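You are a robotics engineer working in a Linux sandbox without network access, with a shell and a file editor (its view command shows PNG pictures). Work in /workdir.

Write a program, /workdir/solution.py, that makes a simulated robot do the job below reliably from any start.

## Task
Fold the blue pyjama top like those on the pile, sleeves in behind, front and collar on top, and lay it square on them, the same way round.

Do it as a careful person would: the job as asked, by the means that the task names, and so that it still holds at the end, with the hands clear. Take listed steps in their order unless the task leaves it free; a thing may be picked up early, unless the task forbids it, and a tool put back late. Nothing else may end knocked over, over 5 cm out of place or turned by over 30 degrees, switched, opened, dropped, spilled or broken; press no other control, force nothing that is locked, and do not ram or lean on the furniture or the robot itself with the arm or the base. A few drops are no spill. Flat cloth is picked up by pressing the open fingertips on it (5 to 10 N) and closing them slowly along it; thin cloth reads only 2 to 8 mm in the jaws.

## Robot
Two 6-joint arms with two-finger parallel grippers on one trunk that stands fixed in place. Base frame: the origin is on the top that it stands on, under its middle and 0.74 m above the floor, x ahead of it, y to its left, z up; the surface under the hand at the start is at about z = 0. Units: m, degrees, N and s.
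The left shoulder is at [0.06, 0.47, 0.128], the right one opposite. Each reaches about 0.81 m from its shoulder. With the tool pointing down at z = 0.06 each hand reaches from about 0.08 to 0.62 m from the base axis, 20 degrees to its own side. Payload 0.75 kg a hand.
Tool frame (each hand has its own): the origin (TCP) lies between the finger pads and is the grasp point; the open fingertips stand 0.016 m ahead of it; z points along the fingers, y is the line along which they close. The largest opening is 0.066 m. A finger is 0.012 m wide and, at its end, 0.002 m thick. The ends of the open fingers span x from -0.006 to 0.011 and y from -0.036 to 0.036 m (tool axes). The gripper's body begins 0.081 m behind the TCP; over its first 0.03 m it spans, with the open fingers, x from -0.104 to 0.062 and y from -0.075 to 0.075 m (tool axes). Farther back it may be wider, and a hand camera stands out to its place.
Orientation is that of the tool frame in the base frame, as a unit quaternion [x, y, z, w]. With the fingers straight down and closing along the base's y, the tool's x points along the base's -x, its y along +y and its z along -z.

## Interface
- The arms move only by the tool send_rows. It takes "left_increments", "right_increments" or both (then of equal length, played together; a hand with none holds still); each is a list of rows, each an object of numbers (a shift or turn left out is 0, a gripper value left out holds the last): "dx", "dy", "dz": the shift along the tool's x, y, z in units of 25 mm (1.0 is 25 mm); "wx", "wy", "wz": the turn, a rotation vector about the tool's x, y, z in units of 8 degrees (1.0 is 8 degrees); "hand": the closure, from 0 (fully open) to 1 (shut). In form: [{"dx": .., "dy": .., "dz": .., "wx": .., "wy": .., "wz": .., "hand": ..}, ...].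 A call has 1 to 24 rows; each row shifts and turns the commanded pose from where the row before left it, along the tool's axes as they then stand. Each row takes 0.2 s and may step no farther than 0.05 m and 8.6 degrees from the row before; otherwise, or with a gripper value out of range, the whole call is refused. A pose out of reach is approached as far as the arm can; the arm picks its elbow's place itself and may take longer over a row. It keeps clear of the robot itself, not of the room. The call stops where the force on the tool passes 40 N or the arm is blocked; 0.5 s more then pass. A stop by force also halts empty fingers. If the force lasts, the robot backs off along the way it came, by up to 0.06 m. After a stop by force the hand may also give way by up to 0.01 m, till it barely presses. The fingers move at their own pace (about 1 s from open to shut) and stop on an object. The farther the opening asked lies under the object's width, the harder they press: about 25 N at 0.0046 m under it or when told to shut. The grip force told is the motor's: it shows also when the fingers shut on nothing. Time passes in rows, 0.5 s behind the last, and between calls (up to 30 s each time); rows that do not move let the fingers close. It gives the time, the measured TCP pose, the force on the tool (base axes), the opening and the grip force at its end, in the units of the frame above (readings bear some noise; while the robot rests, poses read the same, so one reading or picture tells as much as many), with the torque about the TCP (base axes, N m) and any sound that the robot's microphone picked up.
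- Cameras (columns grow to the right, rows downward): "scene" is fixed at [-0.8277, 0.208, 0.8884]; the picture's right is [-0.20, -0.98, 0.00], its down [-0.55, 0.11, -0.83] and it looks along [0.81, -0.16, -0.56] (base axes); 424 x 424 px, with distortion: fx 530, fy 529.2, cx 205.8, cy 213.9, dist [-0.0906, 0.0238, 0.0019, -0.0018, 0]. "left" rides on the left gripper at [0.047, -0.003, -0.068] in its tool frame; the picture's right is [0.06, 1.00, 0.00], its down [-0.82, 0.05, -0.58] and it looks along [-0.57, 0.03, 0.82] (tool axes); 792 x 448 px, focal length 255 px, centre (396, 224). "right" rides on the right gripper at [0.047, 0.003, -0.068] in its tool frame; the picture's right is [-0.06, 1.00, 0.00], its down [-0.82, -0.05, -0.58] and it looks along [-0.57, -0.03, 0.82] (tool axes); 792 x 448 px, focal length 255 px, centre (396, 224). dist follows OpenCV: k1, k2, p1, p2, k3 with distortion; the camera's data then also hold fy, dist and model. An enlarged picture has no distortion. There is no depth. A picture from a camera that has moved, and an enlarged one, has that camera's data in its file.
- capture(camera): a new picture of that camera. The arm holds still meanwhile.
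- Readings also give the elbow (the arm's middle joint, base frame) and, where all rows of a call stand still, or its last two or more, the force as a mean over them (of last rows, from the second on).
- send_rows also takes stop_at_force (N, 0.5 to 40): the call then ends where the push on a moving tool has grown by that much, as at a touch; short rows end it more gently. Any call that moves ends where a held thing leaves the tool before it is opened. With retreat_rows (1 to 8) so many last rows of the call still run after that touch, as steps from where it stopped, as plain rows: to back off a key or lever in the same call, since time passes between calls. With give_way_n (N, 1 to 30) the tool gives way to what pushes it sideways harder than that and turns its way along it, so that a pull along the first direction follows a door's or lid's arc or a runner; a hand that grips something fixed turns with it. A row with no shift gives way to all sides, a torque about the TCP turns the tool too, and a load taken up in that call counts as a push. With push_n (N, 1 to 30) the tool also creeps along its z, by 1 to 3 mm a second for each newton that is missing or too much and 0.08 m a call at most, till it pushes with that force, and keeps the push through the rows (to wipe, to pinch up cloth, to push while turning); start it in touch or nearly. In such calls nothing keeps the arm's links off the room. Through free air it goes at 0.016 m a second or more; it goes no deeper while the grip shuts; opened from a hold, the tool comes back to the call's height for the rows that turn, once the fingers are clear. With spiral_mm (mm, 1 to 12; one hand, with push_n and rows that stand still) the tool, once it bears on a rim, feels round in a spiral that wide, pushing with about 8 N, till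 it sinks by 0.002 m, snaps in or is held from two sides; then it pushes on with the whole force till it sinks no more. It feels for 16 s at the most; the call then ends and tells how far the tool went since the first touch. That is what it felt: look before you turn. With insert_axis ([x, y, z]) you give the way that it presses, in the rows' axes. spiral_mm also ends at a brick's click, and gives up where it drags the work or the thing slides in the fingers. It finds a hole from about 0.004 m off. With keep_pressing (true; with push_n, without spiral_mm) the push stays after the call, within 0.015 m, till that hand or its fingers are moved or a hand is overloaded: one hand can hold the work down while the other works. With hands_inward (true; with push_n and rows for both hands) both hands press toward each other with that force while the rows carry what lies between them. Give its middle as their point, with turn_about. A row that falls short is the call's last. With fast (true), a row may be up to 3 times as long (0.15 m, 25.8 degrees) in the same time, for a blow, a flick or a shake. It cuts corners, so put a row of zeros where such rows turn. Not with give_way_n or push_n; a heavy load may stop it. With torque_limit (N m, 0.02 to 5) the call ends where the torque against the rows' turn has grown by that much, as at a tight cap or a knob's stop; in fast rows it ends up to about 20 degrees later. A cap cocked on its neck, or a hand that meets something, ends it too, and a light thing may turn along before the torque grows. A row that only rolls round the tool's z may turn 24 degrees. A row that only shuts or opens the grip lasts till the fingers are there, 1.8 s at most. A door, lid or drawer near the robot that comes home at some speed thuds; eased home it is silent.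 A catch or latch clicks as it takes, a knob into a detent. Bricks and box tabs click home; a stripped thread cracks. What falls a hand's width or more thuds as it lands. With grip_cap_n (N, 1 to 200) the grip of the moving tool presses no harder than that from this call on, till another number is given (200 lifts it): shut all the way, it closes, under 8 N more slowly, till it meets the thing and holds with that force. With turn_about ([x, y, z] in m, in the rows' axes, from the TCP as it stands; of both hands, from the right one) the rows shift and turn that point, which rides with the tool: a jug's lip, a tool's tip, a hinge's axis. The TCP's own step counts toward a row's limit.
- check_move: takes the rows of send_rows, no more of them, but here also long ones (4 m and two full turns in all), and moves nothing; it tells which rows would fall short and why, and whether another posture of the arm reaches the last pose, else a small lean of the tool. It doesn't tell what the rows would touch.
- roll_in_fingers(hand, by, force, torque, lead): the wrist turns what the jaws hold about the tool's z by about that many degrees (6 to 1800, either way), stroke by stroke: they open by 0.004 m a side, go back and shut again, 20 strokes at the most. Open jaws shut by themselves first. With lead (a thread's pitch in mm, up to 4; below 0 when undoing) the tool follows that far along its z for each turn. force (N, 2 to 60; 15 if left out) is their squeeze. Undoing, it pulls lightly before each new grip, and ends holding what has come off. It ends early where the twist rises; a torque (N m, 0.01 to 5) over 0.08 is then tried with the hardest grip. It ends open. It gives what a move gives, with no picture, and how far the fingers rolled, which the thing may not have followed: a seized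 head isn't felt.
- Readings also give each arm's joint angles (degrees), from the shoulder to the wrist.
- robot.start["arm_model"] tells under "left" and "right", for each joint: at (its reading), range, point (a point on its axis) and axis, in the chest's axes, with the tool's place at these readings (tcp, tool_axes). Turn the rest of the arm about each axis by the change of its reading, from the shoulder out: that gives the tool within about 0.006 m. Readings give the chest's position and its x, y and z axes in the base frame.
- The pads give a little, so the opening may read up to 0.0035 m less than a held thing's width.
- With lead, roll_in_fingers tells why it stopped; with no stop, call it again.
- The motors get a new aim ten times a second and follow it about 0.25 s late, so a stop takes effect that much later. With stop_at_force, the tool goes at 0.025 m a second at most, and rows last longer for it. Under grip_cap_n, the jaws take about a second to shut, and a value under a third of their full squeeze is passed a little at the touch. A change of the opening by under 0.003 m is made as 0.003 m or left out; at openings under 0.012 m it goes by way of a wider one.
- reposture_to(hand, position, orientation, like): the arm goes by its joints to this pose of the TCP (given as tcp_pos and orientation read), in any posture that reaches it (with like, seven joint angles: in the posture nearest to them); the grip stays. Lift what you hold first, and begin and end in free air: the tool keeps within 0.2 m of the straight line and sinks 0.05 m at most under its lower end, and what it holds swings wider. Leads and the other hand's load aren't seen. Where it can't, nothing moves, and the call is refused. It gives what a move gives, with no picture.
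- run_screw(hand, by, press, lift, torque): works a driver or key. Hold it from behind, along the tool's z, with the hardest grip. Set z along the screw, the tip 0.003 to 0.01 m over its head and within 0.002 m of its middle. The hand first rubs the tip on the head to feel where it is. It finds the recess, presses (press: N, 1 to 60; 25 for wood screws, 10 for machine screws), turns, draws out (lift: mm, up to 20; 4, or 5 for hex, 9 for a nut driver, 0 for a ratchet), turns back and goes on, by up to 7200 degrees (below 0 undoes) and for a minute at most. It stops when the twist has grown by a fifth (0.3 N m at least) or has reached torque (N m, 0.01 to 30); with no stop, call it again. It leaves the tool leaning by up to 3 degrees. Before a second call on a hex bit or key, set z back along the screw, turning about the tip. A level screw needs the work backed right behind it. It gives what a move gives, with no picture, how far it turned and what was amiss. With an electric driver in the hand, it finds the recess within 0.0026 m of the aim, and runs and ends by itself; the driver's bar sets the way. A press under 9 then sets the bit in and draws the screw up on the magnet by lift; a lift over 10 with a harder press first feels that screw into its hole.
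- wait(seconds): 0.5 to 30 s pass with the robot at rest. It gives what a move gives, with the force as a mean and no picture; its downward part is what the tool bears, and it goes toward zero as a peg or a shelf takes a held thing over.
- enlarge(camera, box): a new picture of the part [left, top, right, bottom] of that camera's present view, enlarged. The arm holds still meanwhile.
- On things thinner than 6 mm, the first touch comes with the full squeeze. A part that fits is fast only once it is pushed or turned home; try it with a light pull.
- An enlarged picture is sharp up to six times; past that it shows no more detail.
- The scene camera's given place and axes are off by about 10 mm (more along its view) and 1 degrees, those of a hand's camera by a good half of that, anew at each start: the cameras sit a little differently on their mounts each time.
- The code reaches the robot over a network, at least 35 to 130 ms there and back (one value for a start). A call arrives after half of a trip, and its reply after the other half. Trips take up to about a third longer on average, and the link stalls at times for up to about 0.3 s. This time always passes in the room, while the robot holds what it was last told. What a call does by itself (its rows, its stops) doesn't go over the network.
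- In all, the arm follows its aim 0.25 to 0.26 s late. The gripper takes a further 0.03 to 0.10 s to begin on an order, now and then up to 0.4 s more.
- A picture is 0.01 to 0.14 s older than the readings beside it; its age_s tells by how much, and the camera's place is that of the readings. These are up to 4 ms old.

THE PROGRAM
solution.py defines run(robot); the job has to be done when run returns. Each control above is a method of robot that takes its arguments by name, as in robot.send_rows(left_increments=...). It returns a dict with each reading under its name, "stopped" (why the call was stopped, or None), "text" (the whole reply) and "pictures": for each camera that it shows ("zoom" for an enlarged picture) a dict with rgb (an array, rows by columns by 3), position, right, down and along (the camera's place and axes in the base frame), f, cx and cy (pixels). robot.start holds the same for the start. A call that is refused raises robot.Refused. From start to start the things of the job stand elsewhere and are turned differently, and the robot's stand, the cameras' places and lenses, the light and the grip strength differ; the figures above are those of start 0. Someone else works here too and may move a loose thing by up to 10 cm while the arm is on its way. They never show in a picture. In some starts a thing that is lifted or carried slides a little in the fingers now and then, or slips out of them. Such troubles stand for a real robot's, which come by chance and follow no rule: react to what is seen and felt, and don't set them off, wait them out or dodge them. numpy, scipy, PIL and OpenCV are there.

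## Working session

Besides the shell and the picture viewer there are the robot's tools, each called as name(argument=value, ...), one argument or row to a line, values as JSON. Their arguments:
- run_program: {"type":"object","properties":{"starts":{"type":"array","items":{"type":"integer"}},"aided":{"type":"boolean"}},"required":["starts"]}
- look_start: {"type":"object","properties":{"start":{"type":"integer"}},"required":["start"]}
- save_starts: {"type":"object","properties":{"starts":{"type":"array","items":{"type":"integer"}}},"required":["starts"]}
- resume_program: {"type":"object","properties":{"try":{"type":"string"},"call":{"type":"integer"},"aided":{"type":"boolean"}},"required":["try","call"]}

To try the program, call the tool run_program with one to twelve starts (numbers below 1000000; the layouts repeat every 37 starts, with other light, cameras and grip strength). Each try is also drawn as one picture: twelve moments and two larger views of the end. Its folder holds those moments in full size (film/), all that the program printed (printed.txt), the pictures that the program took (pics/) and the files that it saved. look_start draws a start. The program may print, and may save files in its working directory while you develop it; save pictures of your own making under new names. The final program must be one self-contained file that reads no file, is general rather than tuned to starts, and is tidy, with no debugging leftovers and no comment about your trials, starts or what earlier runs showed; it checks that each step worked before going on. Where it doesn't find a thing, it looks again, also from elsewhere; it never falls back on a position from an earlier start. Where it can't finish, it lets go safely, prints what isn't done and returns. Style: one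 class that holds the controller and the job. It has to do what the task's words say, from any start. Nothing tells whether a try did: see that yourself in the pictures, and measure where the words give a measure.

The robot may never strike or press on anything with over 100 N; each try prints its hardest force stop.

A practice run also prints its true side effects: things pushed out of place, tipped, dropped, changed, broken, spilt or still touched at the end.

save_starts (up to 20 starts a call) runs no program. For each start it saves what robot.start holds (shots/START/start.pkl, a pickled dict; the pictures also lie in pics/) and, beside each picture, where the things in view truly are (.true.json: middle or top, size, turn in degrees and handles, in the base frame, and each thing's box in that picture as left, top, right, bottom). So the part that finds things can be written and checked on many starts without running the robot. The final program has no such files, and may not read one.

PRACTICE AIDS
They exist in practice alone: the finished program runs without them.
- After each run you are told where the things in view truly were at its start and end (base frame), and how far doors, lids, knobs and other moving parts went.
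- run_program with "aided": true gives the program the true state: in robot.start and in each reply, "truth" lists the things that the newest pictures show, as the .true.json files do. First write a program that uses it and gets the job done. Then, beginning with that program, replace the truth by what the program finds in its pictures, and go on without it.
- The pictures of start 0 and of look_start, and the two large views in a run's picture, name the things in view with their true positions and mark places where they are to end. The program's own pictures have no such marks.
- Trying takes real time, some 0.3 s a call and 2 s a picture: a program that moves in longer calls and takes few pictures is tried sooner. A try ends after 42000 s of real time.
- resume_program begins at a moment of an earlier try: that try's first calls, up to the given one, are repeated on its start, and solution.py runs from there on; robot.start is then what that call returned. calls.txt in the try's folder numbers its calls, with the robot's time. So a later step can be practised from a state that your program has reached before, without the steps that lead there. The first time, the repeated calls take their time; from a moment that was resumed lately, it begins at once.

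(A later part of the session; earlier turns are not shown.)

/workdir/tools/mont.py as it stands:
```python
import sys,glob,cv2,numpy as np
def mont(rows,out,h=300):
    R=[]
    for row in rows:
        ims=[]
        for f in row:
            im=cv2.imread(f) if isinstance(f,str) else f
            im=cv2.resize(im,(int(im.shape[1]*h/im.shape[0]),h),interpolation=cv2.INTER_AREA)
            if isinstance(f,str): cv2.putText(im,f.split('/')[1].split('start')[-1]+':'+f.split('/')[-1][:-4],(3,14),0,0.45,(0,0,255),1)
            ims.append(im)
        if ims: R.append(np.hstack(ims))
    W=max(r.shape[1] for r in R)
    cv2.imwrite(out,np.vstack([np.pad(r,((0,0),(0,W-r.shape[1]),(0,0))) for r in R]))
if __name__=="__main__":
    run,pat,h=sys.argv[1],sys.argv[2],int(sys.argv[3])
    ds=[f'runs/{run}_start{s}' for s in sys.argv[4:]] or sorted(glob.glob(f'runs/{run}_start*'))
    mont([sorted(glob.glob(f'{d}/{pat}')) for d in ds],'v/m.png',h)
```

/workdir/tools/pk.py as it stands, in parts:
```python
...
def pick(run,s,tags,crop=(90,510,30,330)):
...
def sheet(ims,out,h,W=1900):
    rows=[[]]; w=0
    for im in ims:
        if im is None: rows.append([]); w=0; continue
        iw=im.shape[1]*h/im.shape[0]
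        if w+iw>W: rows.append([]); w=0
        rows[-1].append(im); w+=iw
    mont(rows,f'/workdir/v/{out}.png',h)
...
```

```bash
cd /workdir && cat src/dev.py src/c1_push.py; grep -n "HANG\|PLEATS" -A4 src_028/a_head.py | head -30; cat tools/pk.py
```

```text
GiveUp = RuntimeError

import time, pickle, traceback
np.set_printoptions(precision=3, suppress=True, linewidth=220)
_print = print
LOG = None
def print(*a, **k):
    global LOG
    if __name__ == "sol":
        return _print(*a, **k)
    LOG = LOG or open("log.txt", "w")
    _print(*a, **k, file=LOG); LOG.flush()
KNOWN = ("t:", "left_", "right_", "chest", "left joints", "right joints")
class Spy:
    def __init__(s, robot):
        s.r = robot; s.start = robot.start; s.Refused = robot.Refused; s.n = 0; s.T = {}; s.t0 = time.time(); s.t = 0; s.note(robot.start)
    def note(s, out):
        for t in out.get("truth") or []: s.T[t["name"].replace("folded ", "").split()[0]] = t
    def __getattr__(s, name):
        def call(**kw):
            out = getattr(s.r, name)(**kw); s.n += 1
            s.t = out.get("t", s.t); s.note(out)
            extra = [l for l in out["text"].split("\n") if not l.startswith(KNOWN) and l != "taken" and not l.startswith("stops so far")]
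            if extra and name not in ("check_move", "enlarge"): print(f"   #{s.n} {name} {[k for k in kw if 'incr' not in k]}:", " | ".join(extra)[:400])
            return out
        return call
class DevFolder(Folder):
    tag = "top"
    def __init__(s, robot):
        s.resumed = robot.start["t"] > 1
        if not s.resumed:
            return super().__init__(Spy(robot))
        import glob
        s.robot, s.state, s.push_table = Spy(robot), robot.start, None
        fs = sorted(glob.glob(f"/workdir/runs/{globals().get('FROM', '*')}_start{s.number()}/k*.pkl"), key=lambda f: f.split("/k")[-1])
        f = [f for f in fs if robot.start["t"] - float(f.split("_")[-1][:-4]) > -0.1][-1]; print("resumed", f); s.later = fs[fs.index(f) + 1:]
        k = pickle.load(open(f, "rb")); s.__dict__.update(k); s.robot.n = k["n"]; s.robot.T = {**k.get("T", {}), **s.robot.T}; s.state = robot.start if "left_tcp_pos" in robot.start else k["state"]
        s.brightest = {h: v.astype("f4") / 100 for h, v in s.brightest.items()}; s.mosaic = s.mosaic.astype("f4") / 180
    def blue(s): return s.robot.T.get("blue")
    def true_pile(s, name="pink"):
        t = s.robot.T.get(name); return np.r_[t["centre"][:2], t["yaw"]] if t else np.zeros(3)
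    def show(s, tag):
        print(f"[{tag}] #{s.robot.n} t={s.robot.t} wall={time.time()-s.robot.t0:.0f}", *[f"| {h[0]} {s.pose(h)[0]} e{((s.pose(h)[0]-s.aim(h)[0])*1000).round()} F{s.state[h+'_force']} g{s.gap(h)*1000:.1f}" for h in SIDES])
    def tell(s):
        b = s.blue()
        if b: print("      truth", b["own_corners"], b["neck"], b["top_z"], b["corners"])
    def scene(s, tag, c=(0.3, 0, 0.1), rad=0.45):
        if not hasattr(s.robot, "cam") or not isinstance(s.robot.cam, dict):
            s.robot.cam = (s.robot.start.get("pictures") or {}).get("scene") or s.robot.capture(camera="scene")["pictures"]["scene"]
        p = s.robot.cam
        v = np.array(c) - p["position"]; z = v @ p["along"]
        u, w = p["cx"] + p["f"] * (v @ p["right"]) / z, p["cy"] + p["f"] * (v @ p["down"]) / z; r = min(p["f"] * rad / z, 212)
        u, w = np.clip([u, w], r, 424 - r)
        im = s.robot.enlarge(camera="scene", box=[int(b) for b in (u - r, w - r, u + r, w + r)])["pictures"]["zoom"]["rgb"]
        s.save(tag, im); s.show(tag); s.tell()
    def number(s):
        import os
        return int(os.getcwd().split("start")[-1]) if "start" in os.getcwd() else s.fake_number
    def draw(s, tag, mosaic, marks=(), mask=None):
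        im = np.ascontiguousarray(np.clip(mosaic * 220, 0, 255).astype(np.uint8))
        cv2.imwrite(f"m{s.robot.n:03d}_{tag}.png", np.clip(mosaic * 180, 0, 255).astype(np.uint8)[..., ::-1])
        if mask is not None: cv2.drawContours(im, cv2.findContours(mask.astype("u1"), 0, 1)[0], -1, (255, 140, 0), 1)
        b = s.blue(); pt = lambda p: tuple(int(round(c)) for c in to_cell(np.array(p)))
        for k, p in enumerate(b["own_corners"] + [b["neck"]] if b else []): cv2.circle(im, pt(p), 2, (255, 0, 0) if k < 2 else (255, 255, 0), -1)
        for p in marks: cv2.circle(im, pt(p), 3, (0, 255, 0), 1)
        im[::50, ::50] = 0
        s.save(tag, im.transpose(1, 0, 2)[::-1, ::-1][30:390, 50:650])
    def survey(s, centre):
        super().survey(np.array(centre[:2], float)); s.draw(s.tag, s.mosaic, mask=s.cloth); s.show(s.tag); s.tell(); s.keep()
    def calibrate(s):
        super().calibrate(); s.show("cal"); print("misses", s.fit_errors().round(2), "pile", s.pile, "true", s.true_pile(), "home", s.pile_home, [len(a) for a in s.sights])
    def find_top(s):
        s.tag = "heap"; super().find_top()
    def spread(s, toward):
        super().spread(toward); s.tag = "L"
    def align(s, top):
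        super().align(top); s.tag = "A"
    def see_top(s, toward):
        top = super().see_top(toward); print("TOP", {k: np.round(v, 3).tolist() for k, v in top.items()} if top else None); return top
    def spot_pile(s):
        super().spot_pile(); print("spot", s.pile, s.true_pile())
    def slide_pile(s, goal):
        r = super().slide_pile(goal); print("SLID", r, "goal", goal, "seen", s.pile, "true", s.true_pile()); return r
    def fold_onto_pile(s, top):
        r = super().fold_onto_pile(top); print("FOLD", r)
        if r: s.tag = "folded"; s.keep(); s.finish()
        return r
    def outline(s):
        c = super().outline(); s.show("outline"); s.keep()
        im = s.rectified(s.last_view, 0.062, s.pile)
        m = np.zeros((170, 170), "u1"); ij = np.rint(c / 0.002 * [1, -1] + 85).astype(int).clip(0, 169); m[ij[:, 1], ij[:, 0]] = 1
        cv2.drawContours(im, [2 * k for k in cv2.findContours(closed(m, 1).astype("u1"), 0, 1)[0]], -1, (255, 255, 0), 1); s.save("out", im)
        if len(c): print("   sides", [tuple(int(round(1000 * v)) for v in side_profile(c, k)) for k in range(4)], "pile", s.true_pile(), "seen", s.pile)
        return c
    def look(s, hand, box=None):
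        v = super().look(hand, box); s.robot.view = v; return v
    last_view = property(lambda s: s.robot.view)
    def tuck(s, *a):
        print("TUCK", np.array(a)); super().tuck(*a); s.show("tucked")
    def feel_along(s, hand, way, axes):
        move = s.move; L = []
        def logged(*a, **k):
            r = move(*a, **k); p, R = s.pose(hand); t = p + TIP * R[:, 2]; L.append((*s.inpile([t])[0], round(1000 * (p[2] - touching(p[:2], R)[0][2])))); return r
        s.move = logged; super().feel_along(hand, way, axes); del s.move; print("      tips", L, "lean", np.degrees(np.arccos(-axes[2, 2])).round())
    def push(s, *plan):
        h = super().push(*plan); print("push", np.array(plan), h, "expect", s.pile); return h
    def locate_pile(s, hand):
        super().locate_pile(hand); print(f"   t={s.robot.t} seen", s.pile, "pink", s.true_pile(), "green", s.true_pile("green"))
    def play(s, paths, grip=None, **options):
        P = {h: [np.array(a) for a in zip(s.aim(h), *paths.get(h, []))] for h in SIDES}
        sep = separation(P["left"], P["right"]).min(); cl = min(clearance(h, *P[h]).min() for h in paths)
        if not (sep > 0.008 and cl > 0.002): print(f"   !! #{s.robot.n + 1} separation {sep:.3f} clearance {cl:.3f}")
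        return super().play(paths, grip, **options)
    def keep(s):
        k = {a: b for a, b in s.__dict__.items() if a not in ("robot", "push_table", "resumed", "later") and not callable(b)}
        k.update(brightest={h: (s.brightest[h] * 100).clip(0, 255).astype("u1") for h in SIDES}, mosaic=(s.mosaic * 180).clip(0, 255).astype("u1"), n=s.robot.n, T=s.robot.T, state={a: b for a, b in s.state.items() if a != "pictures"})
        pickle.dump(k, open(f"k{s.robot.n:03d}_{s.robot.t:.1f}.pkl", "wb"))
    def save(s, tag, im):
        cv2.imwrite(f"s{s.robot.n:03d}_{tag}.jpg", np.ascontiguousarray(im[..., ::-1]))
def run(robot):
    f = DevFolder(robot)
    try:
        experiment(f)
    except Exception:
        print(traceback.format_exc()); _print(traceback.format_exc()[-300:])
def _stretch(s, y):
    r = Folder.stretch(s, y); s.show(f"stretch {r}"); s.tell(); return r
def _pinch(s, *a, **k):
    r = Folder.pinch(s, *a, **k); s.show(f"pinch {r}"); return r
def _press(s, hands, closure, force):
    Folder.press(s, hands, closure, force); print(f"      press #{s.robot.n}", round((1 - closure[0]) * 66), {h: round(s.gap(h) * 1000, 1) for h in hands})
def _inpile(s, pts):
    p = s.true_pile(); return ((np.array(pts)[:, :2] - p[:2]) @ rot(2, p[2])[:2, :2] * 1000).round().astype(int).tolist()
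def _both(s, tag):
    s.scene(tag, at(s.pile, {"z0": 0.38, "z1": 0.28}.get(tag, 0.13)), {"z0": 0.26, "z1": 0.24}.get(tag, 0.2)); b = s.blue()
    print("      in pile: hands", s.inpile([s.pose(h)[0] for h in SIDES]), "cuffs/shoulders/neck", s.inpile(b["own_corners"] + [b["neck"]]), "z", [round(1000 * c[2]) for c in b["own_corners"] + [b["neck"]]])
def _lay(s, rise, hang, *pleats):
    if not (s.carry(rise, 0.04) and s.carry(hang, 0.02)): return False
    s.state = s.robot.wait(seconds=1.0); s.both("z0")
    for k, part in enumerate(pleats):
        if not s.carry(part, 0.022): s.show("lost"); return False
        s.both(f"z{k + 1}")
    return True
def _zoom(s, h, rad=0.15):
    v = s.look(h); px = project(v, at(s.pile[:2] + rad * 1.1 * direction(np.arange(0, 360, 30)), 0.06))[0]
    return s.look(h, s.box_around(px, 0))
def _finish(s, sides=True):
    h = SIDES[s.side < 0]
    s.settle_at({h: s.overhead(h, at(s.pile, 0.07), 0.42), OTHER[h]: s.aside(OTHER[h])}); v = s.zoom(h); ims = [s.rectified(v)]; views = [v]
    for h, k in ((h, -1), (OTHER[h], 1)) if sides else ():
        d = direction(s.pile[2] + 90) * k
        try: pose = s.nearest(h, at(s.pile[:2] + 0.25 * d, 0.085), tool(heading(-d), 10))
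        except GiveUp: continue
        s.settle_at({h: s.nearest(h, pose[0] + 0.12 * UP, pose[1]), OTHER[h]: s.aside(OTHER[h])}); s.move({h: pose}); v = s.look(h)
        px = project(v, np.vstack([at(s.pile[:2] + 0.16 * direction(s.pile[2] + np.arange(45, 360, 90)), z) for z in (0.02, 0.1)]))[0]
        v = s.look(h, s.box_around(px, 0)); views.append(v); s.move(s.lifted([h], 0.12))
        g = np.stack(np.meshgrid(np.arange(-260, 260), -np.arange(-170, 170)), -1) * 0.00058; c = at(s.pile[:2], 0.055); fw = unit(c - v["origin"]); rt = unit(np.cross(fw, UP))
        px = project(v, c + g[..., :1] * rt + g[..., 1:] * np.cross(rt, fw))[0].astype("f4")
        ims.append((cv2.remap(v["rgb"].astype("f4") / v["white"], px, None, cv2.INTER_LINEAR) * 220).clip(0, 255).astype("u1"))
    s.save("end", np.hstack(ims)); pickle.dump((views, s.pile, s.true_pile(), s.blue()), open(f"v{s.robot.n:03d}.pkl", "wb")); s.travel({h: s.aside(h) for h in SIDES})
    b = s.blue()
    if b: print("RESULT corners", s.inpile(b["corners"]), "own", s.inpile(b["own_corners"] + [b["neck"]]), "centre", s.inpile([b["centre"]]), b["centre"][2], "top", b["top_z"], "open", b["lies_open"], "pile", s.true_pile(), s.true_pile("green"))
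def _rectified(s, v, z=0.07, p=None):
    p = s.true_pile() if p is None else p; g = np.stack(np.meshgrid(np.arange(-170, 170), -np.arange(-170, 170)), -1) * 0.001
    px = project(v, at(g @ rot(2, p[2])[:2, :2].T + s.pile[:2], z))[0].astype("f4")
    im = np.ascontiguousarray((cv2.remap(cv2.GaussianBlur(v["rgb"].astype("f4"), (0, 0), 0.7) / v["white"], px, None, cv2.INTER_LINEAR) * 220).clip(0, 255).astype("u1"))
    cv2.rectangle(im, (68, 68), (272, 272), (255, 0, 0), 1); return im
def _carrying(s, holds, before):
    try: r = Folder.carrying(s, holds, before)
    except GiveUp: print("!! carry", holds); raise
    def ang(h):
        z = rot(2, -holds[h][1]) @ r[h][1][:, 2]; return f"lean {np.degrees(np.arcsin(z[0])):3.0f}/{holds[h][2]:3.0f} cant {angle_of(-z[2], z[1]):3.0f}"
    print("      carry", *[f"{h[0]} {holds[h][0]} {ang(h)} q {inverse(h, *r[h]).round()}" for h in SIDES])
    return r
for _n in "stretch pinch press inpile both lay zoom finish rectified carrying".split(): setattr(DevFolder, _n, globals()["_" + _n])

def next_variant(variants):
    """The resume experiments take their variants in turn from a queue file."""
    import os
    f = "/workdir/queue.txt"; q = open(f).read().split(); open(f, "w").write(" ".join(q[1:]))
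    print("VARIANT", q[0]); open("variant.txt", "w").write(q[0]); return variants[q[0]]
def from_hang(f):
    """Replays the fold dry up to the hang, then goes on for real."""
    top = measure_top(f.cloth, f.mosaic, np.array([-f.side, 0.0])); f.pile = pickle.load(open(f.later[0], "rb"))["pile"]
    def dry(paths, grip=None, **o):
        for h, path in paths.items():
            for pose in path: f.row(h, inverse(h, *pose), None)
        return True
    f.play = dry; f.pinch = lambda *a, **k: True
    def lay(rise, hang, *pleats):
        f.move(*rise, step=0.04); f.move(*hang, step=0.02)
        del f.play, f.pinch; f.show("hang")
        for k, part in enumerate(pleats):
            f.move(*part, step=0.022)
            if k in globals().get("SHOTS", ()): f.both(f"z{k + 1}")
        return True
    f.lay = lay; f.fold_onto_pile(top)

    # -------------------------------------------------------- sliding the pile

    def viewpoint(self, hand, radius):
        """Poses from which a hand looks steeply down on the pile, with the other one out of its way."""
        place = at(self.pile, PILE_TOP)
        q = self.poses_that_show(hand, place, radius)
        if not len(q):
            return {hand: self.home(hand)}
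        p, axes = forward(hand, q)
        slant = np.linalg.norm((p + axes @ self.seat[hand][0] - place)[:, :2], axis=1) / p[:, 2]
        best = np.argmin(slant + np.abs(q - inverse(hand, *self.aim(hand))).max(1) / 400)
        return {hand: (p[best], axes[best]), OTHER[hand]: self.aside(OTHER[hand])}

    def locate_pile(self, hand):
        """See where the pile now stands by its outline, from more than one side if need be."""
        for viewer, radius in ((hand, 0.14), (hand, 0.18), (OTHER[hand], 0.16)):
            self.settle_at(self.viewpoint(viewer, radius))
            rgb, shown = self.from_above(self.look(viewer), 0.045 if self.cloth.any() else 0.07)
            inside = pink_mask(np.moveaxis(rgb, -1, 0)) | green_mask(rgb) | (blue_mask(rgb) & ~self.cloth.any())
            found = fit_square(solid(inside & shown), shown & ~grown(self.cloth, 5), self.pile)
            if found is not None:
                self.pile = found
                return
        raise RuntimeError("the pile is not in sight")

    def push_styles(self, tips):
        """For fingertip poses (x, y, heading), a bit for each of the PUSH_STYLES in which a hand can stand there."""
        corner, size, shape = np.array([-0.12, -0.7, 0.0]), np.array([0.02, 0.02, 15.0]), (33, 71, 24)
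        if self.push_table is None:
            grid = np.moveaxis(np.indices(shape), 0, -1) * size + corner
            self.push_table = np.zeros(shape, np.uint8)
            for bit, (hand, style) in enumerate(PUSH_STYLES):
                fit = [reaches(hand, *pushing_pose(drawn_back(grid, back), style, z), 0.018)
                       for back, z in ((0.0, PUSH_LEVEL), PUSH_ABOVE)]
                self.push_table[fit[0] & fit[1]] |= 1 << bit
            self.push_table[[0, -1]] = self.push_table[:, [0, -1]] = 0
        x, y, turn = np.moveaxis(np.rint((tips - corner) / size).astype(int), -1, 0)
        return self.push_table[x.clip(0, shape[0] - 1), y.clip(0, shape[1] - 1), turn % shape[2]]

    def pile_room(self):
        """A function that tells how much room piles have from everything else and from the table's edge."""
        taken = self.cloth | (np.linalg.norm(MAP, axis=2) < POST_FOOT[0]) | (np.abs(MAP[..., 0] - 0.24) > 0.31)
        for hand in SIDES:
            taken |= np.linalg.norm(MAP - SHOULDER[hand][:2], axis=2) < ARM_BASE[0] - 0.01
        distance = CELL * (ndimage.distance_transform_edt(~taken) - ndimage.distance_transform_edt(taken))
        rim = np.array([(a, b) for a in np.linspace(-1, 1, 5) for b in np.linspace(-1, 1, 5) if 1 in (abs(a), abs(b))])

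        def room(piles):
            points = piles[..., None, :2] + HALF * rim @ rot(2, -piles[..., 2])[..., :2, :2]
            return np.minimum(on_map(distance, points).min(-1), self.edge - 0.07 - piles[..., 0])
        return room

    def push_options(self, goal):
        """A function that tells where each of the PUSHES takes piles, and in which styles it can be made, if any."""
        room, off_cloth = self.pile_room(), ~grown(self.cloth, 22)

        def options(piles):
            ends, tips = pushed(piles[..., None, None, None, :], *PUSHES)
            tips[..., 0, :] = drawn_back(tips[..., 0, :], PUSH_RUN_UP)
            styles = np.bitwise_and.accumulate(self.push_styles(tips) * on_map(off_cloth, tips), axis=-1)
            margin = np.minimum(np.minimum(room(piles), room(goal)) - 0.003, 0.022)[..., None, None, None]
            styles[styles > 0] *= room(ends[styles > 0]) > np.broadcast_to(margin, styles.shape)[styles > 0]
            return ends, np.bitwise_and.accumulate(styles, axis=-1) * (PUSHES[2] > 0.02)
        return options

    def push_planner(self, goal):
        """A function that gives a pile's best push toward the goal (side, curve, length, styles), or None.

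        Each pose is given the cost of what is left to do from there, allowing for pushes that stray.
        """
        options, effort = self.push_options(goal), 1 + 2 * PUSHES[2]
        size, shape = np.array([0.02, 0.02, 7.5]), np.array([22, 32, 41])
        middle = np.array([0.25, 0.28 * self.side, goal[2]])

        def place(piles):
            return np.moveaxis(at(piles - middle, wrap(piles[..., 2] - goal[2])) / size + (shape - 1) / 2, -1, 0)

        def leaving(piles):
            return np.minimum((pose_miss(piles, goal) / 0.015) ** 3, 40)

        poses = middle + size * (np.moveaxis(np.indices(shape), 0, -1) - (shape - 1) / 2)
        links = [np.where(styles, np.ravel_multi_index(np.rint(place(ends)).astype(int), shape, "clip"), -1)
                 for ends, styles in map(options, poses)]
        costs, cramped = np.full(shape, np.inf), 3.0 * (self.pile_room()(poses) < 0.012)
        for _ in range(14):
            pushing = [(effort + np.append(costs, np.inf)[link]).min((-1, -2, -3)) for link in links]
            costs = ndimage.gaussian_filter(np.minimum(leaving(poses), cramped + pushing), 0.55)

        def plan(pile):
            ends, styles = options(pile)
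            ahead = ndimage.map_coordinates(costs, place(ends), order=1, mode="nearest")
            cost = np.where(styles, effort + np.minimum(ahead, leaving(ends) + 1), np.inf)
            best = np.unravel_index(cost.argmin(), cost.shape)
            return (*(part[best] for part in PUSHES), styles[best]) if cost[best] < leaving(pile) else None
        return plan

    def push(self, side, curve, length, styles, veer):
        """Slide the pile along an arc with the open fingertips, turned against its veer. Gives the hand that did it."""
        tips = pushed(self.pile, side, curve, np.linspace(0, length + PUSH_GIVE[0], 2 + int(length / 0.02)))[1]
        tips[1:, 2] += curve * PUSH_GIVE[1] - veer
        low = [drawn_back(tips[0], PUSH_RUN_UP), *tips, drawn_back(tips[-1], PUSH_RUN_UP)]
        way = np.array([drawn_back(low[0], PUSH_ABOVE[0]), *low, drawn_back(low[-1], PUSH_ABOVE[0])])
        levels = np.r_[PUSH_ABOVE[1], np.full(len(low), PUSH_LEVEL), PUSH_ABOVE[1]]
        offers = []
        for bit, (hand, style) in enumerate(PUSH_STYLES):
            if int(styles) >> bit & 1:
                p, axes = pushing_pose(way, style, levels)
                reach = np.linalg.norm(p - SHOULDER[hand], axis=1).max()
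                offers.append((10 * (~reaches(hand, p, axes, 0.008)).sum() + reach + 0.08 * (bit // 2), hand, p, axes))
        _, hand, p, axes = min(offers, key=lambda offer: offer[0])
        poses = [{hand: self.nearest(hand, *pose)} for pose in zip(p, axes)]
        self.travel({**poses[0], OTHER[hand]: self.aside(OTHER[hand])}, 0.0)
        self.move(poses[1], step=0.03)
        self.move(*poses[2:-1], step=0.02)
        self.move(poses[-1])
        self.pile = pushed(self.pile, side, curve, length)[0]
        return hand

    def slide_pile(self, goal):
        """Push the pile to a pose, looking at it after every push. Tells whether it got there."""
        plan, veers = self.push_planner(goal), np.zeros(4)
        for near_enough in np.linspace(0.016, 0.036, 14):
            push = plan(self.pile)
            if push is None or pose_miss(self.pile, goal) < near_enough:
                break
            side = push[0]
            hand, expected = self.push(*push, veers[side]), self.pile
            self.locate_pile(hand)
            veers[side] = np.clip(veers[side] + 0.7 * wrap(self.pile[2] - expected[2]), -10, 10)
        return pose_miss(self.pile, goal) < 0.04
67:HANG = [(-0.008, 0.1, 0.49, 0.0, 0.0), (0.007, 0.06, 0.535, 0.0, 0.0)]
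68:PLEATS = [[(0.017, 0.06, 0.5, 0.0, 0.0), (0.072, 0.06, 0.41, 0.0, 0.0)],
69-          [(0.01, 0.045, 0.32, 0.005, -0.005), (-0.05, 0.032, 0.27, 0.01, -0.01), (-0.142, 0.012, 0.207, 0.01, -0.016)],
70-          [(-0.108, 0.01, 0.195, 0.01, -0.013), (-0.03, 0.006, 0.168, 0.007, -0.005)],
71-          [(0.037, 0.004, 0.11, 0.003, 0.002), (0.068, 0.003, 0.06, 0.0, 0.004), (0.075, 0.003, 0.042, 0.0, 0.004)]]
72-SIDE_LEAN, SWEEP = 35, 0.015
"""pk.py RUN tags height out starts... : tag or tag#k (k-th) or tag* (all)."""
import sys,glob; sys.path.insert(0,'/workdir/tools')
from mont import mont
import cv2
def pick(run,s,tags,crop=(90,510,30,330)):
    out=[]
    for t in tags:
        every=t.endswith('*'); t,_,k=t.rstrip('*').partition('#')
        fs=sorted(glob.glob(f'/workdir/runs/{run}_start{s}/s*_{t}.jpg'))
        for f in (fs if every else fs[int(k or 0):][:1]):
            im=cv2.imread(f)
            if im.shape[1]==600: im=im[crop[2]:crop[3], crop[0]:crop[1]].copy()
            k=im.shape[0]/360
            cv2.putText(im,f"{s} {f.split('/')[-1][1:-4]}",(3,int(18*k)),0,0.6*k,(0,0,255),1+int(k>1.5))
            out.append((f,im))
    return [im for f,im in sorted(out,key=lambda a:a[0])]
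def sheet(ims,out,h,W=1900):
    rows=[[]]; w=0
    for im in ims:
        if im is None: rows.append([]); w=0; continue
        iw=im.shape[1]*h/im.shape[0]
        if w+iw>W: rows.append([]); w=0
        rows[-1].append(im); w+=iw
    mont(rows,f'/workdir/v/{out}.png',h)
if __name__=="__main__":
    run,tags,h,out=sys.argv[1],sys.argv[2].split(','),int(sys.argv[3]),sys.argv[4]
    sheet(sum([pick(run,s,tags)+([None] if len(tags)>2 else []) for s in sys.argv[5:]],[]),out,h)
```

```bash
cd /workdir && ls runs | grep -E "^04[345]" | tr '\n' ' '; python tools/pk.py 045 'end' 250 a 667 668 669 671 672 675 676 682 684 685 699
```

```text
043_start629 043_start631 043_start639 043_start640 043_start641 043_start642 043_start647 043_start651 043_start653 043_start654 043_start662 043_start664 044_start631 045_start667 045_start668 045_start669 045_start670 045_start671 045_start672 045_start675 045_start676 045_start682 045_start684 045_start685 045_start699 
```

View /workdir/v/a.png

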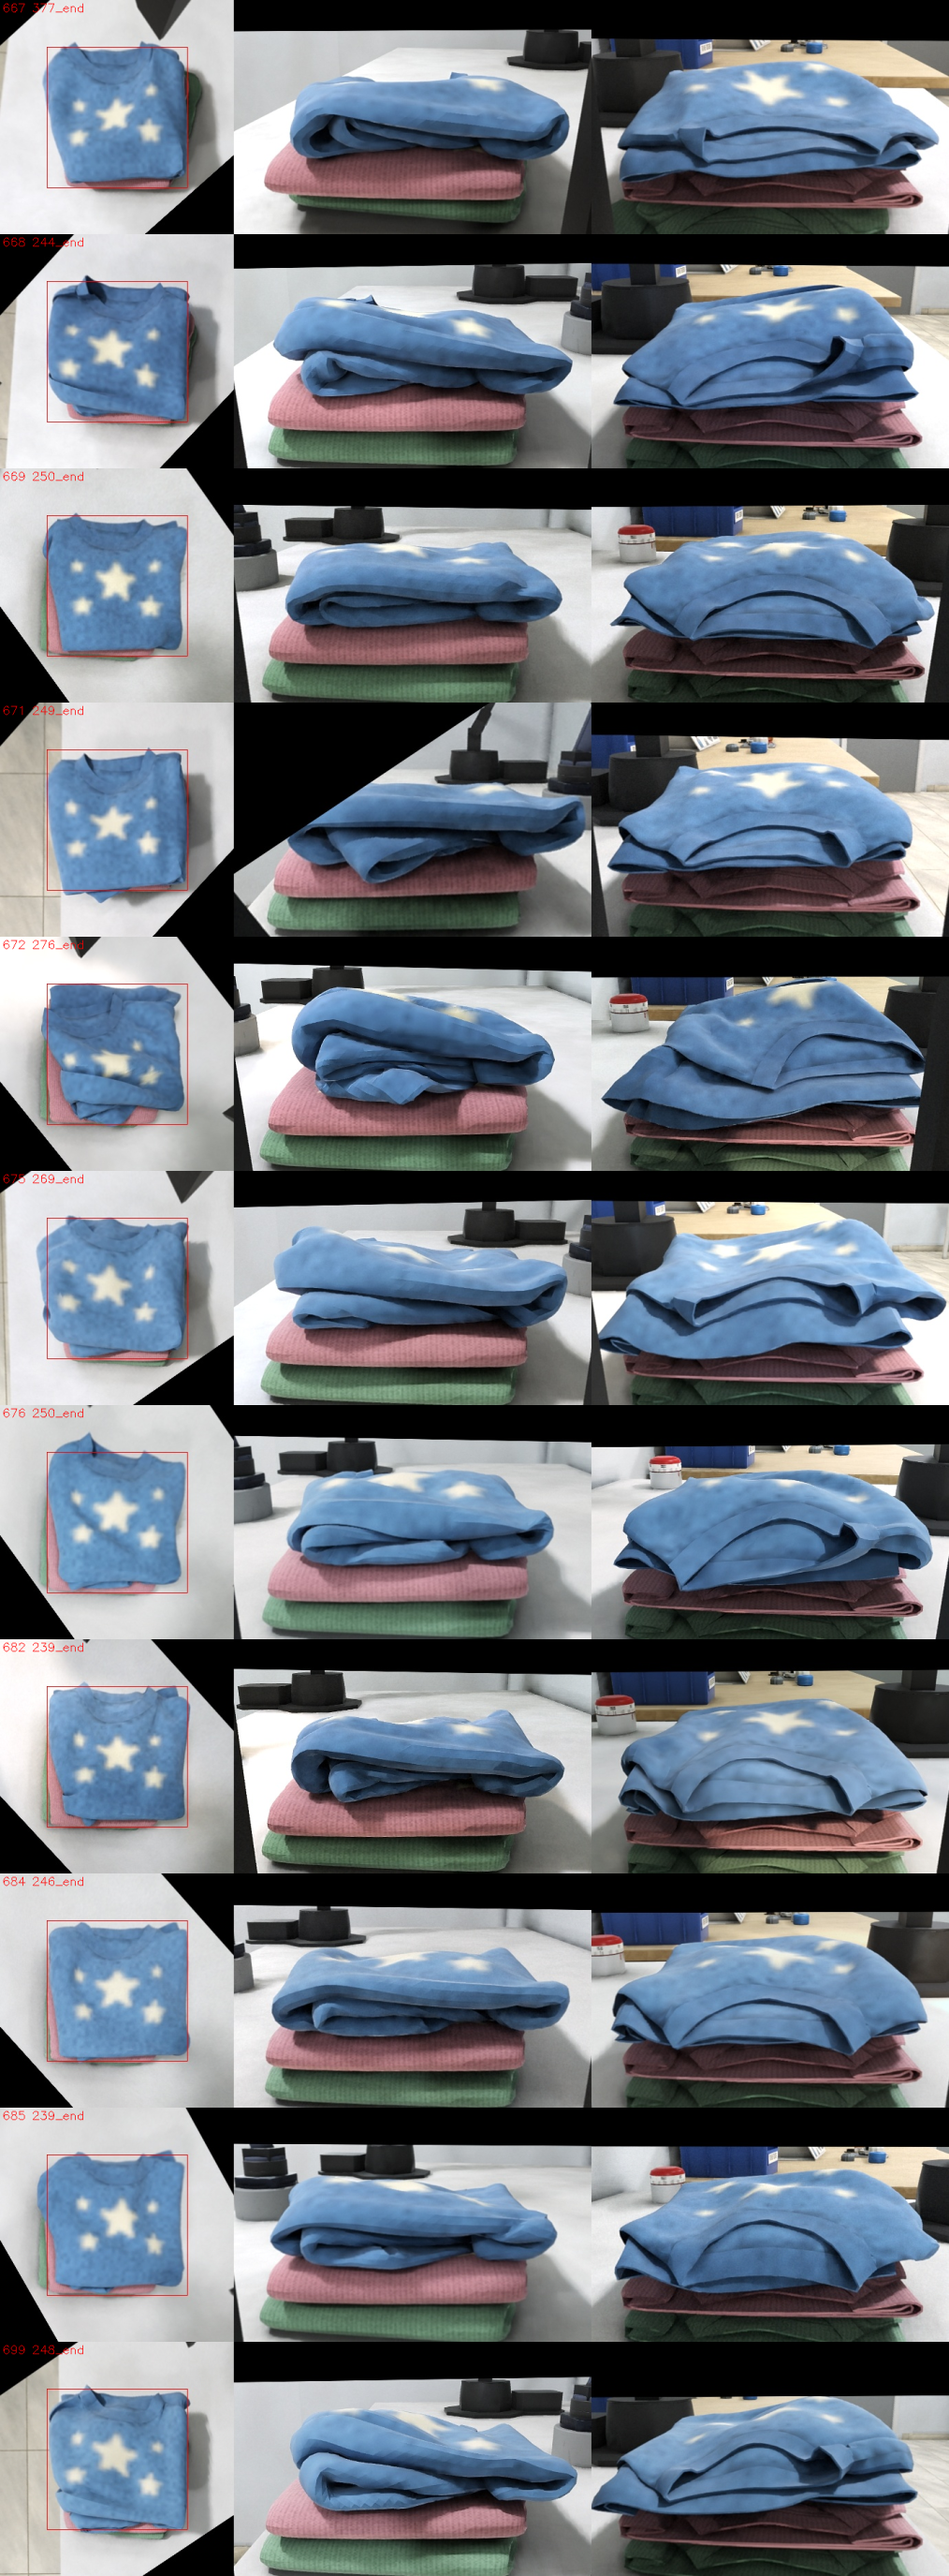

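```bash
cd /workdir && python tools/pk.py 045 'z4' 300 a 667 668 669 671 672 675 676 682 684 685 699; for s in 667 668 669 671 675 676 682 684 685 699; do echo $s; grep -A2 "^\[z4\]" runs/045_start$s/log.txt | tail -2 | cut -c1-330; done
```

```text
667
      truth [[0.316, 0.247, 0.057], [0.204, 0.251, 0.055], [0.243, 0.174, 0.056], [0.382, 0.188, 0.053]] [0.31, 0.146, 0.061] 0.094 [[0.386, 0.147, 0.059], [0.341, 0.344, 0.069], [0.188, 0.314, 0.065], [0.219, 0.124, 0.067]]
      in pile: hands [[85, -87], [75, 78]] cuffs/shoulders/neck [[-32, -5], [79, -23], [49, 58], [-90, 61], [-14, 94]] z [57, 55, 56, 53, 61]
668
      truth [[0.317, 0.236, 0.056], [0.205, 0.215, 0.065], [0.209, 0.166, 0.058], [0.33, 0.167, 0.053]] [0.257, 0.119, 0.059] 0.104 [[0.344, 0.122, 0.06], [0.314, 0.308, 0.064], [0.17, 0.311, 0.088], [0.174, 0.111, 0.07]]
      in pile: hands [[62, -75], [64, 79]] cuffs/shoulders/neck [[-67, -20], [46, -3], [44, 47], [-77, 50], [-3, 95]] z [56, 65, 58, 53, 59]
669
      truth [[0.217, -0.193, 0.056], [0.318, -0.231, 0.055], [0.321, -0.135, 0.061], [0.191, -0.147, 0.055]] [0.26, -0.102, 0.056] 0.098 [[0.178, -0.106, 0.059], [0.209, -0.304, 0.072], [0.362, -0.279, 0.072], [0.353, -0.102, 0.06]]
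      in pile: hands [[71, 80], [77, -81]] cuffs/shoulders/neck [[-56, 12], [40, -36], [53, 59], [-77, 60], [-4, 98]] z [56, 55, 61, 55, 56]
671
      truth [[0.28, 0.244, 0.054], [0.187, 0.242, 0.053], [0.195, 0.158, 0.056], [0.315, 0.177, 0.053]] [0.248, 0.12, 0.059] 0.099 [[0.333, 0.129, 0.058], [0.316, 0.325, 0.073], [0.155, 0.303, 0.072], [0.166, 0.106, 0.071]]
      in pile: hands [[77, -79], [72, 76]] cuffs/shoulders/neck [[-37, -32], [56, -33], [51, 51], [-70, 36], [-1, 91]] z [54, 53, 56, 53, 59]
675
      truth [[0.331, 0.185, 0.056], [0.261, 0.198, 0.058], [0.208, 0.16, 0.056], [0.35, 0.138, 0.059]] [0.261, 0.113, 0.075] 0.11 [[0.337, 0.084, 0.059], [0.332, 0.288, 0.064], [0.187, 0.294, 0.081], [0.17, 0.093, 0.077]]
      in pile: hands [[78, -79], [75, 73]] cuffs/shoulders/neck [[-72, 7], [-2, -5], [50, 34], [-92, 53], [-3, 80]] z [56, 58, 56, 59, 75]
676
      truth [[0.267, -0.175, 0.056], [0.312, -0.229, 0.053], [0.331, -0.144, 0.06], [0.219, -0.14, 0.053]] [0.275, -0.102, 0.061] 0.101 [[0.181, -0.123, 0.065], [0.232, -0.317, 0.068], [0.37, -0.288, 0.073], [0.354, -0.111, 0.062]]
      in pile: hands [[63, 77], [70, -79]] cuffs/shoulders/neck [[-14, 39], [25, -20], [53, 63], [-58, 79], [2, 110]] z [56, 53, 60, 53, 61]
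682
      truth [[0.256, -0.234, 0.056], [0.313, -0.225, 0.062], [0.354, -0.141, 0.06], [0.208, -0.134, 0.054]] [0.296, -0.102, 0.059] 0.103 [[0.199, -0.096, 0.06], [0.217, -0.286, 0.08], [0.367, -0.289, 0.073], [0.379, -0.11, 0.057]]
      in pile: hands [[66, 75], [76, -81]] cuffs/shoulders/neck [[-32, -37], [24, -27], [64, 58], [-82, 63], [5, 96]] z [56, 62, 60, 54, 59]
684
      truth [[0.227, -0.244, 0.055], [0.302, -0.236, 0.064], [0.344, -0.162, 0.06], [0.189, -0.156, 0.053]] [0.285, -0.12, 0.056] 0.103 [[0.182, -0.128, 0.061], [0.196, -0.313, 0.075], [0.357, -0.314, 0.08], [0.37, -0.125, 0.067]]
      in pile: hands [[69, 82], [75, -84]] cuffs/shoulders/neck [[-52, -28], [23, -19], [64, 56], [-91, 59], [4, 97]] z [55, 64, 60, 53, 56]
685
      truth [[0.226, -0.219, 0.057], [0.308, -0.232, 0.065], [0.309, -0.142, 0.059], [0.184, -0.172, 0.053]] [0.259, -0.113, 0.056] 0.1 [[0.156, -0.162, 0.065], [0.209, -0.311, 0.069], [0.374, -0.279, 0.07], [0.334, -0.097, 0.061]]
      in pile: hands [[66, 85], [76, -73]] cuffs/shoulders/neck [[-54, 2], [24, -28], [43, 60], [-85, 57], [1, 99]] z [57, 65, 59, 53, 56]
699
      truth [[0.261, 0.255, 0.057], [0.177, 0.248, 0.053], [0.195, 0.158, 0.058], [0.326, 0.146, 0.057]] [0.237, 0.11, 0.061] 0.105 [[0.332, 0.102, 0.061], [0.308, 0.299, 0.062], [0.163, 0.303, 0.077], [0.153, 0.102, 0.058]]
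      in pile: hands [[84, -80], [82, 75]] cuffs/shoulders/neck [[-15, -55], [69, -48], [51, 42], [-80, 54], [9, 90]] z [57, 53, 58, 57, 61]
```

View /workdir/v/a.png

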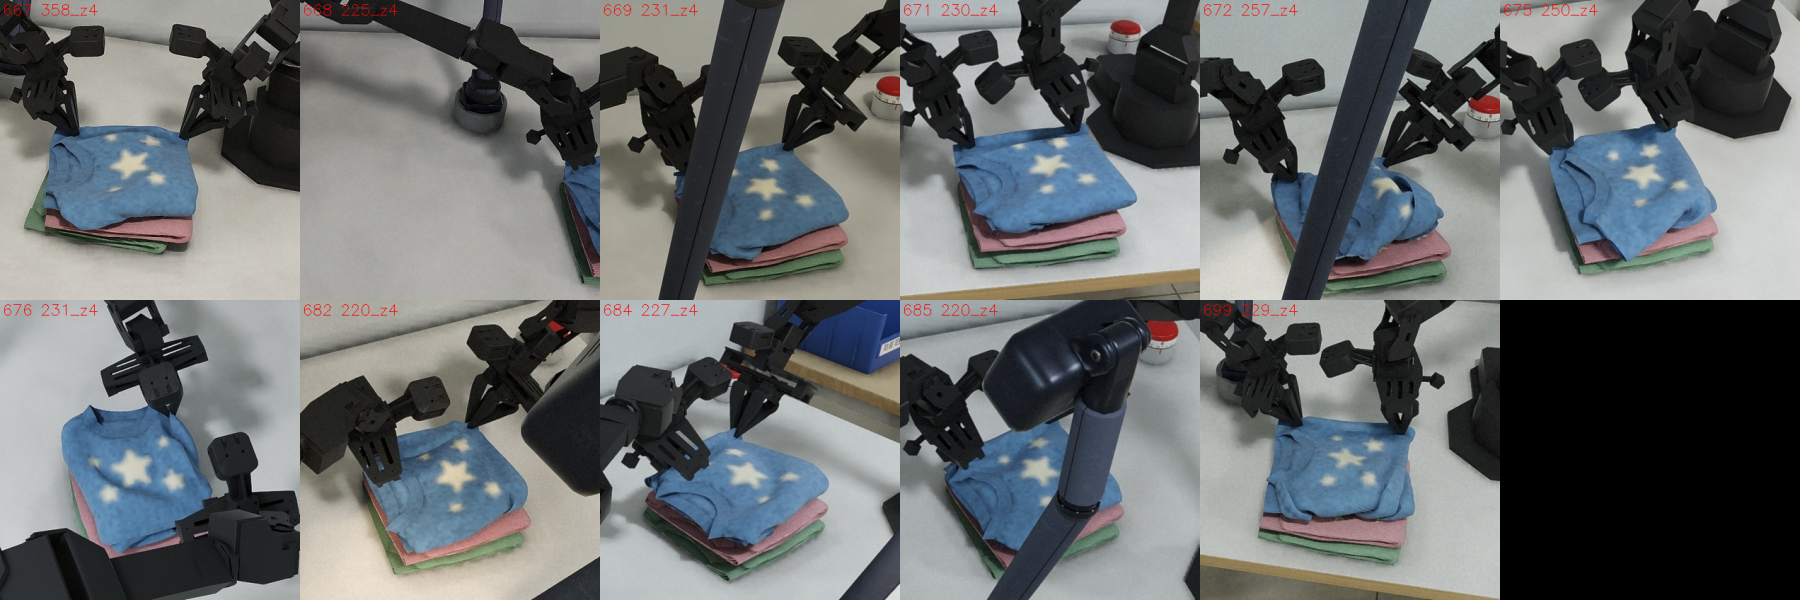

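```bash
cd /workdir && python tools/pk.py 045 'z0,z1,z2,z3,z4' 370 a 699 671 667 682
```

```text
(no output)
```

View /workdir/v/a.png

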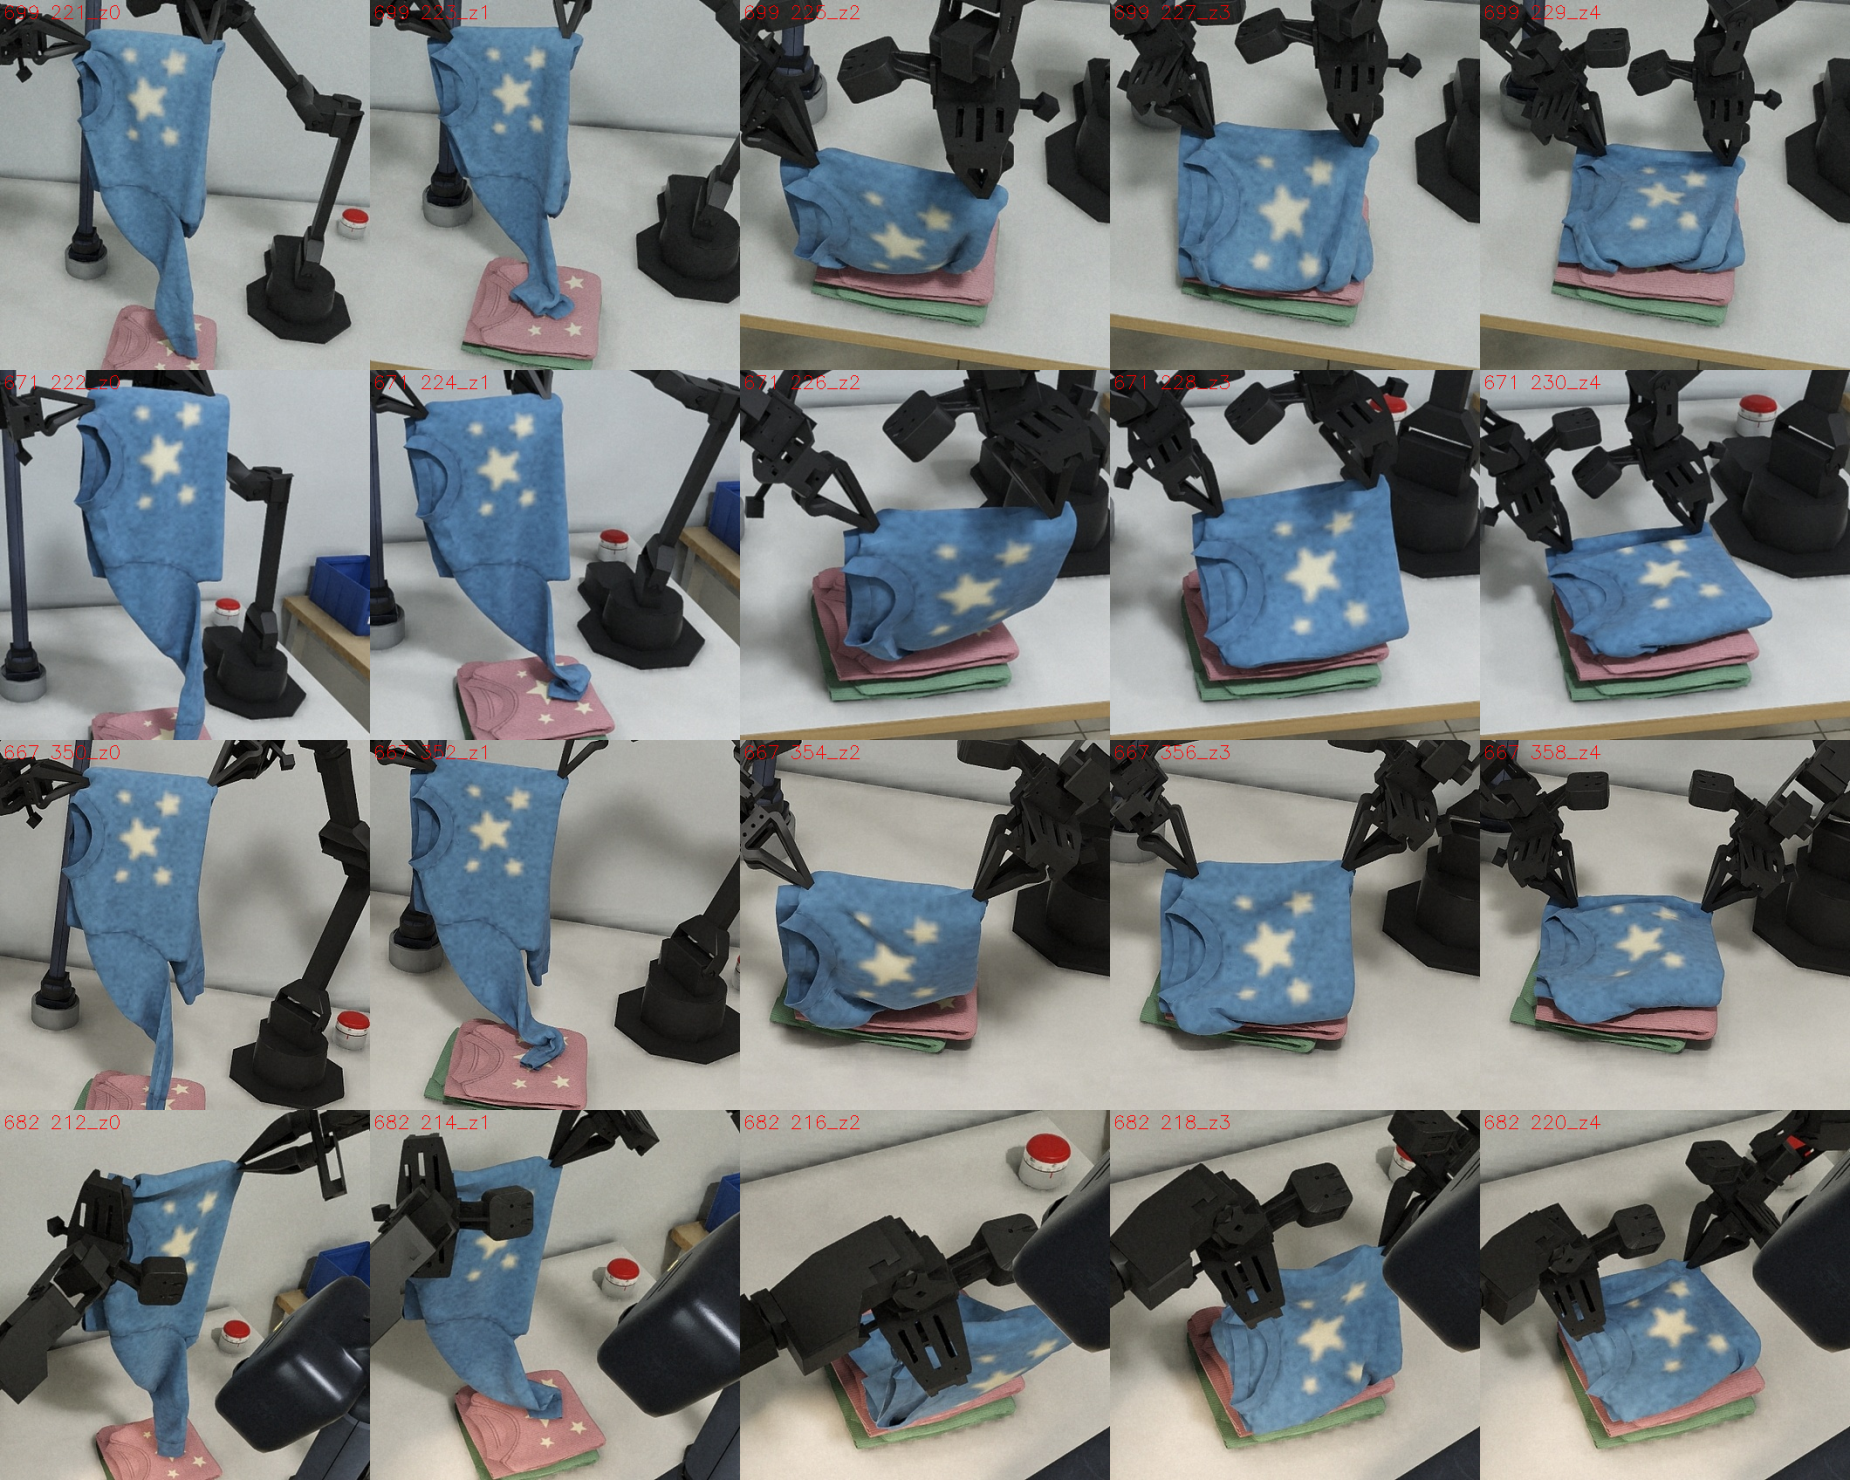

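```bash
cd /workdir && cat > tools/many.py <<'E'
"""many.py tag height out RUN... : one tag of all starts of several runs."""
import sys,glob; sys.path.insert(0,'/workdir/tools')
from pk import pick,sheet
tag,h,out=sys.argv[1],int(sys.argv[2]),sys.argv[3]; ims=[]
for r in sys.argv[4:]:
    for d in sorted(glob.glob(f'/workdir/runs/{r}_start*')):
        for im in pick(r,d.split('start')[-1],tag.split(',')):
            if im.shape[1]>2*im.shape[0]: im=im[:,:im.shape[0]]
            elif tag.startswith('z0') : im=im[:int(im.shape[0]*.75),int(im.shape[1]*.1):int(im.shape[1]*.8)].copy(); __import__('cv2').putText(im,d.split('start')[-1],(3,30),0,1,(0,0,255),2)
            ims.append(im)
    ims.append(None)
sheet(ims[:-1],out,h,2000)
E
python tools/many.py z0 175 a 027 028 043 045; python tools/many.py end 165 b 027 028 043 045
```

```text
(no output)
```

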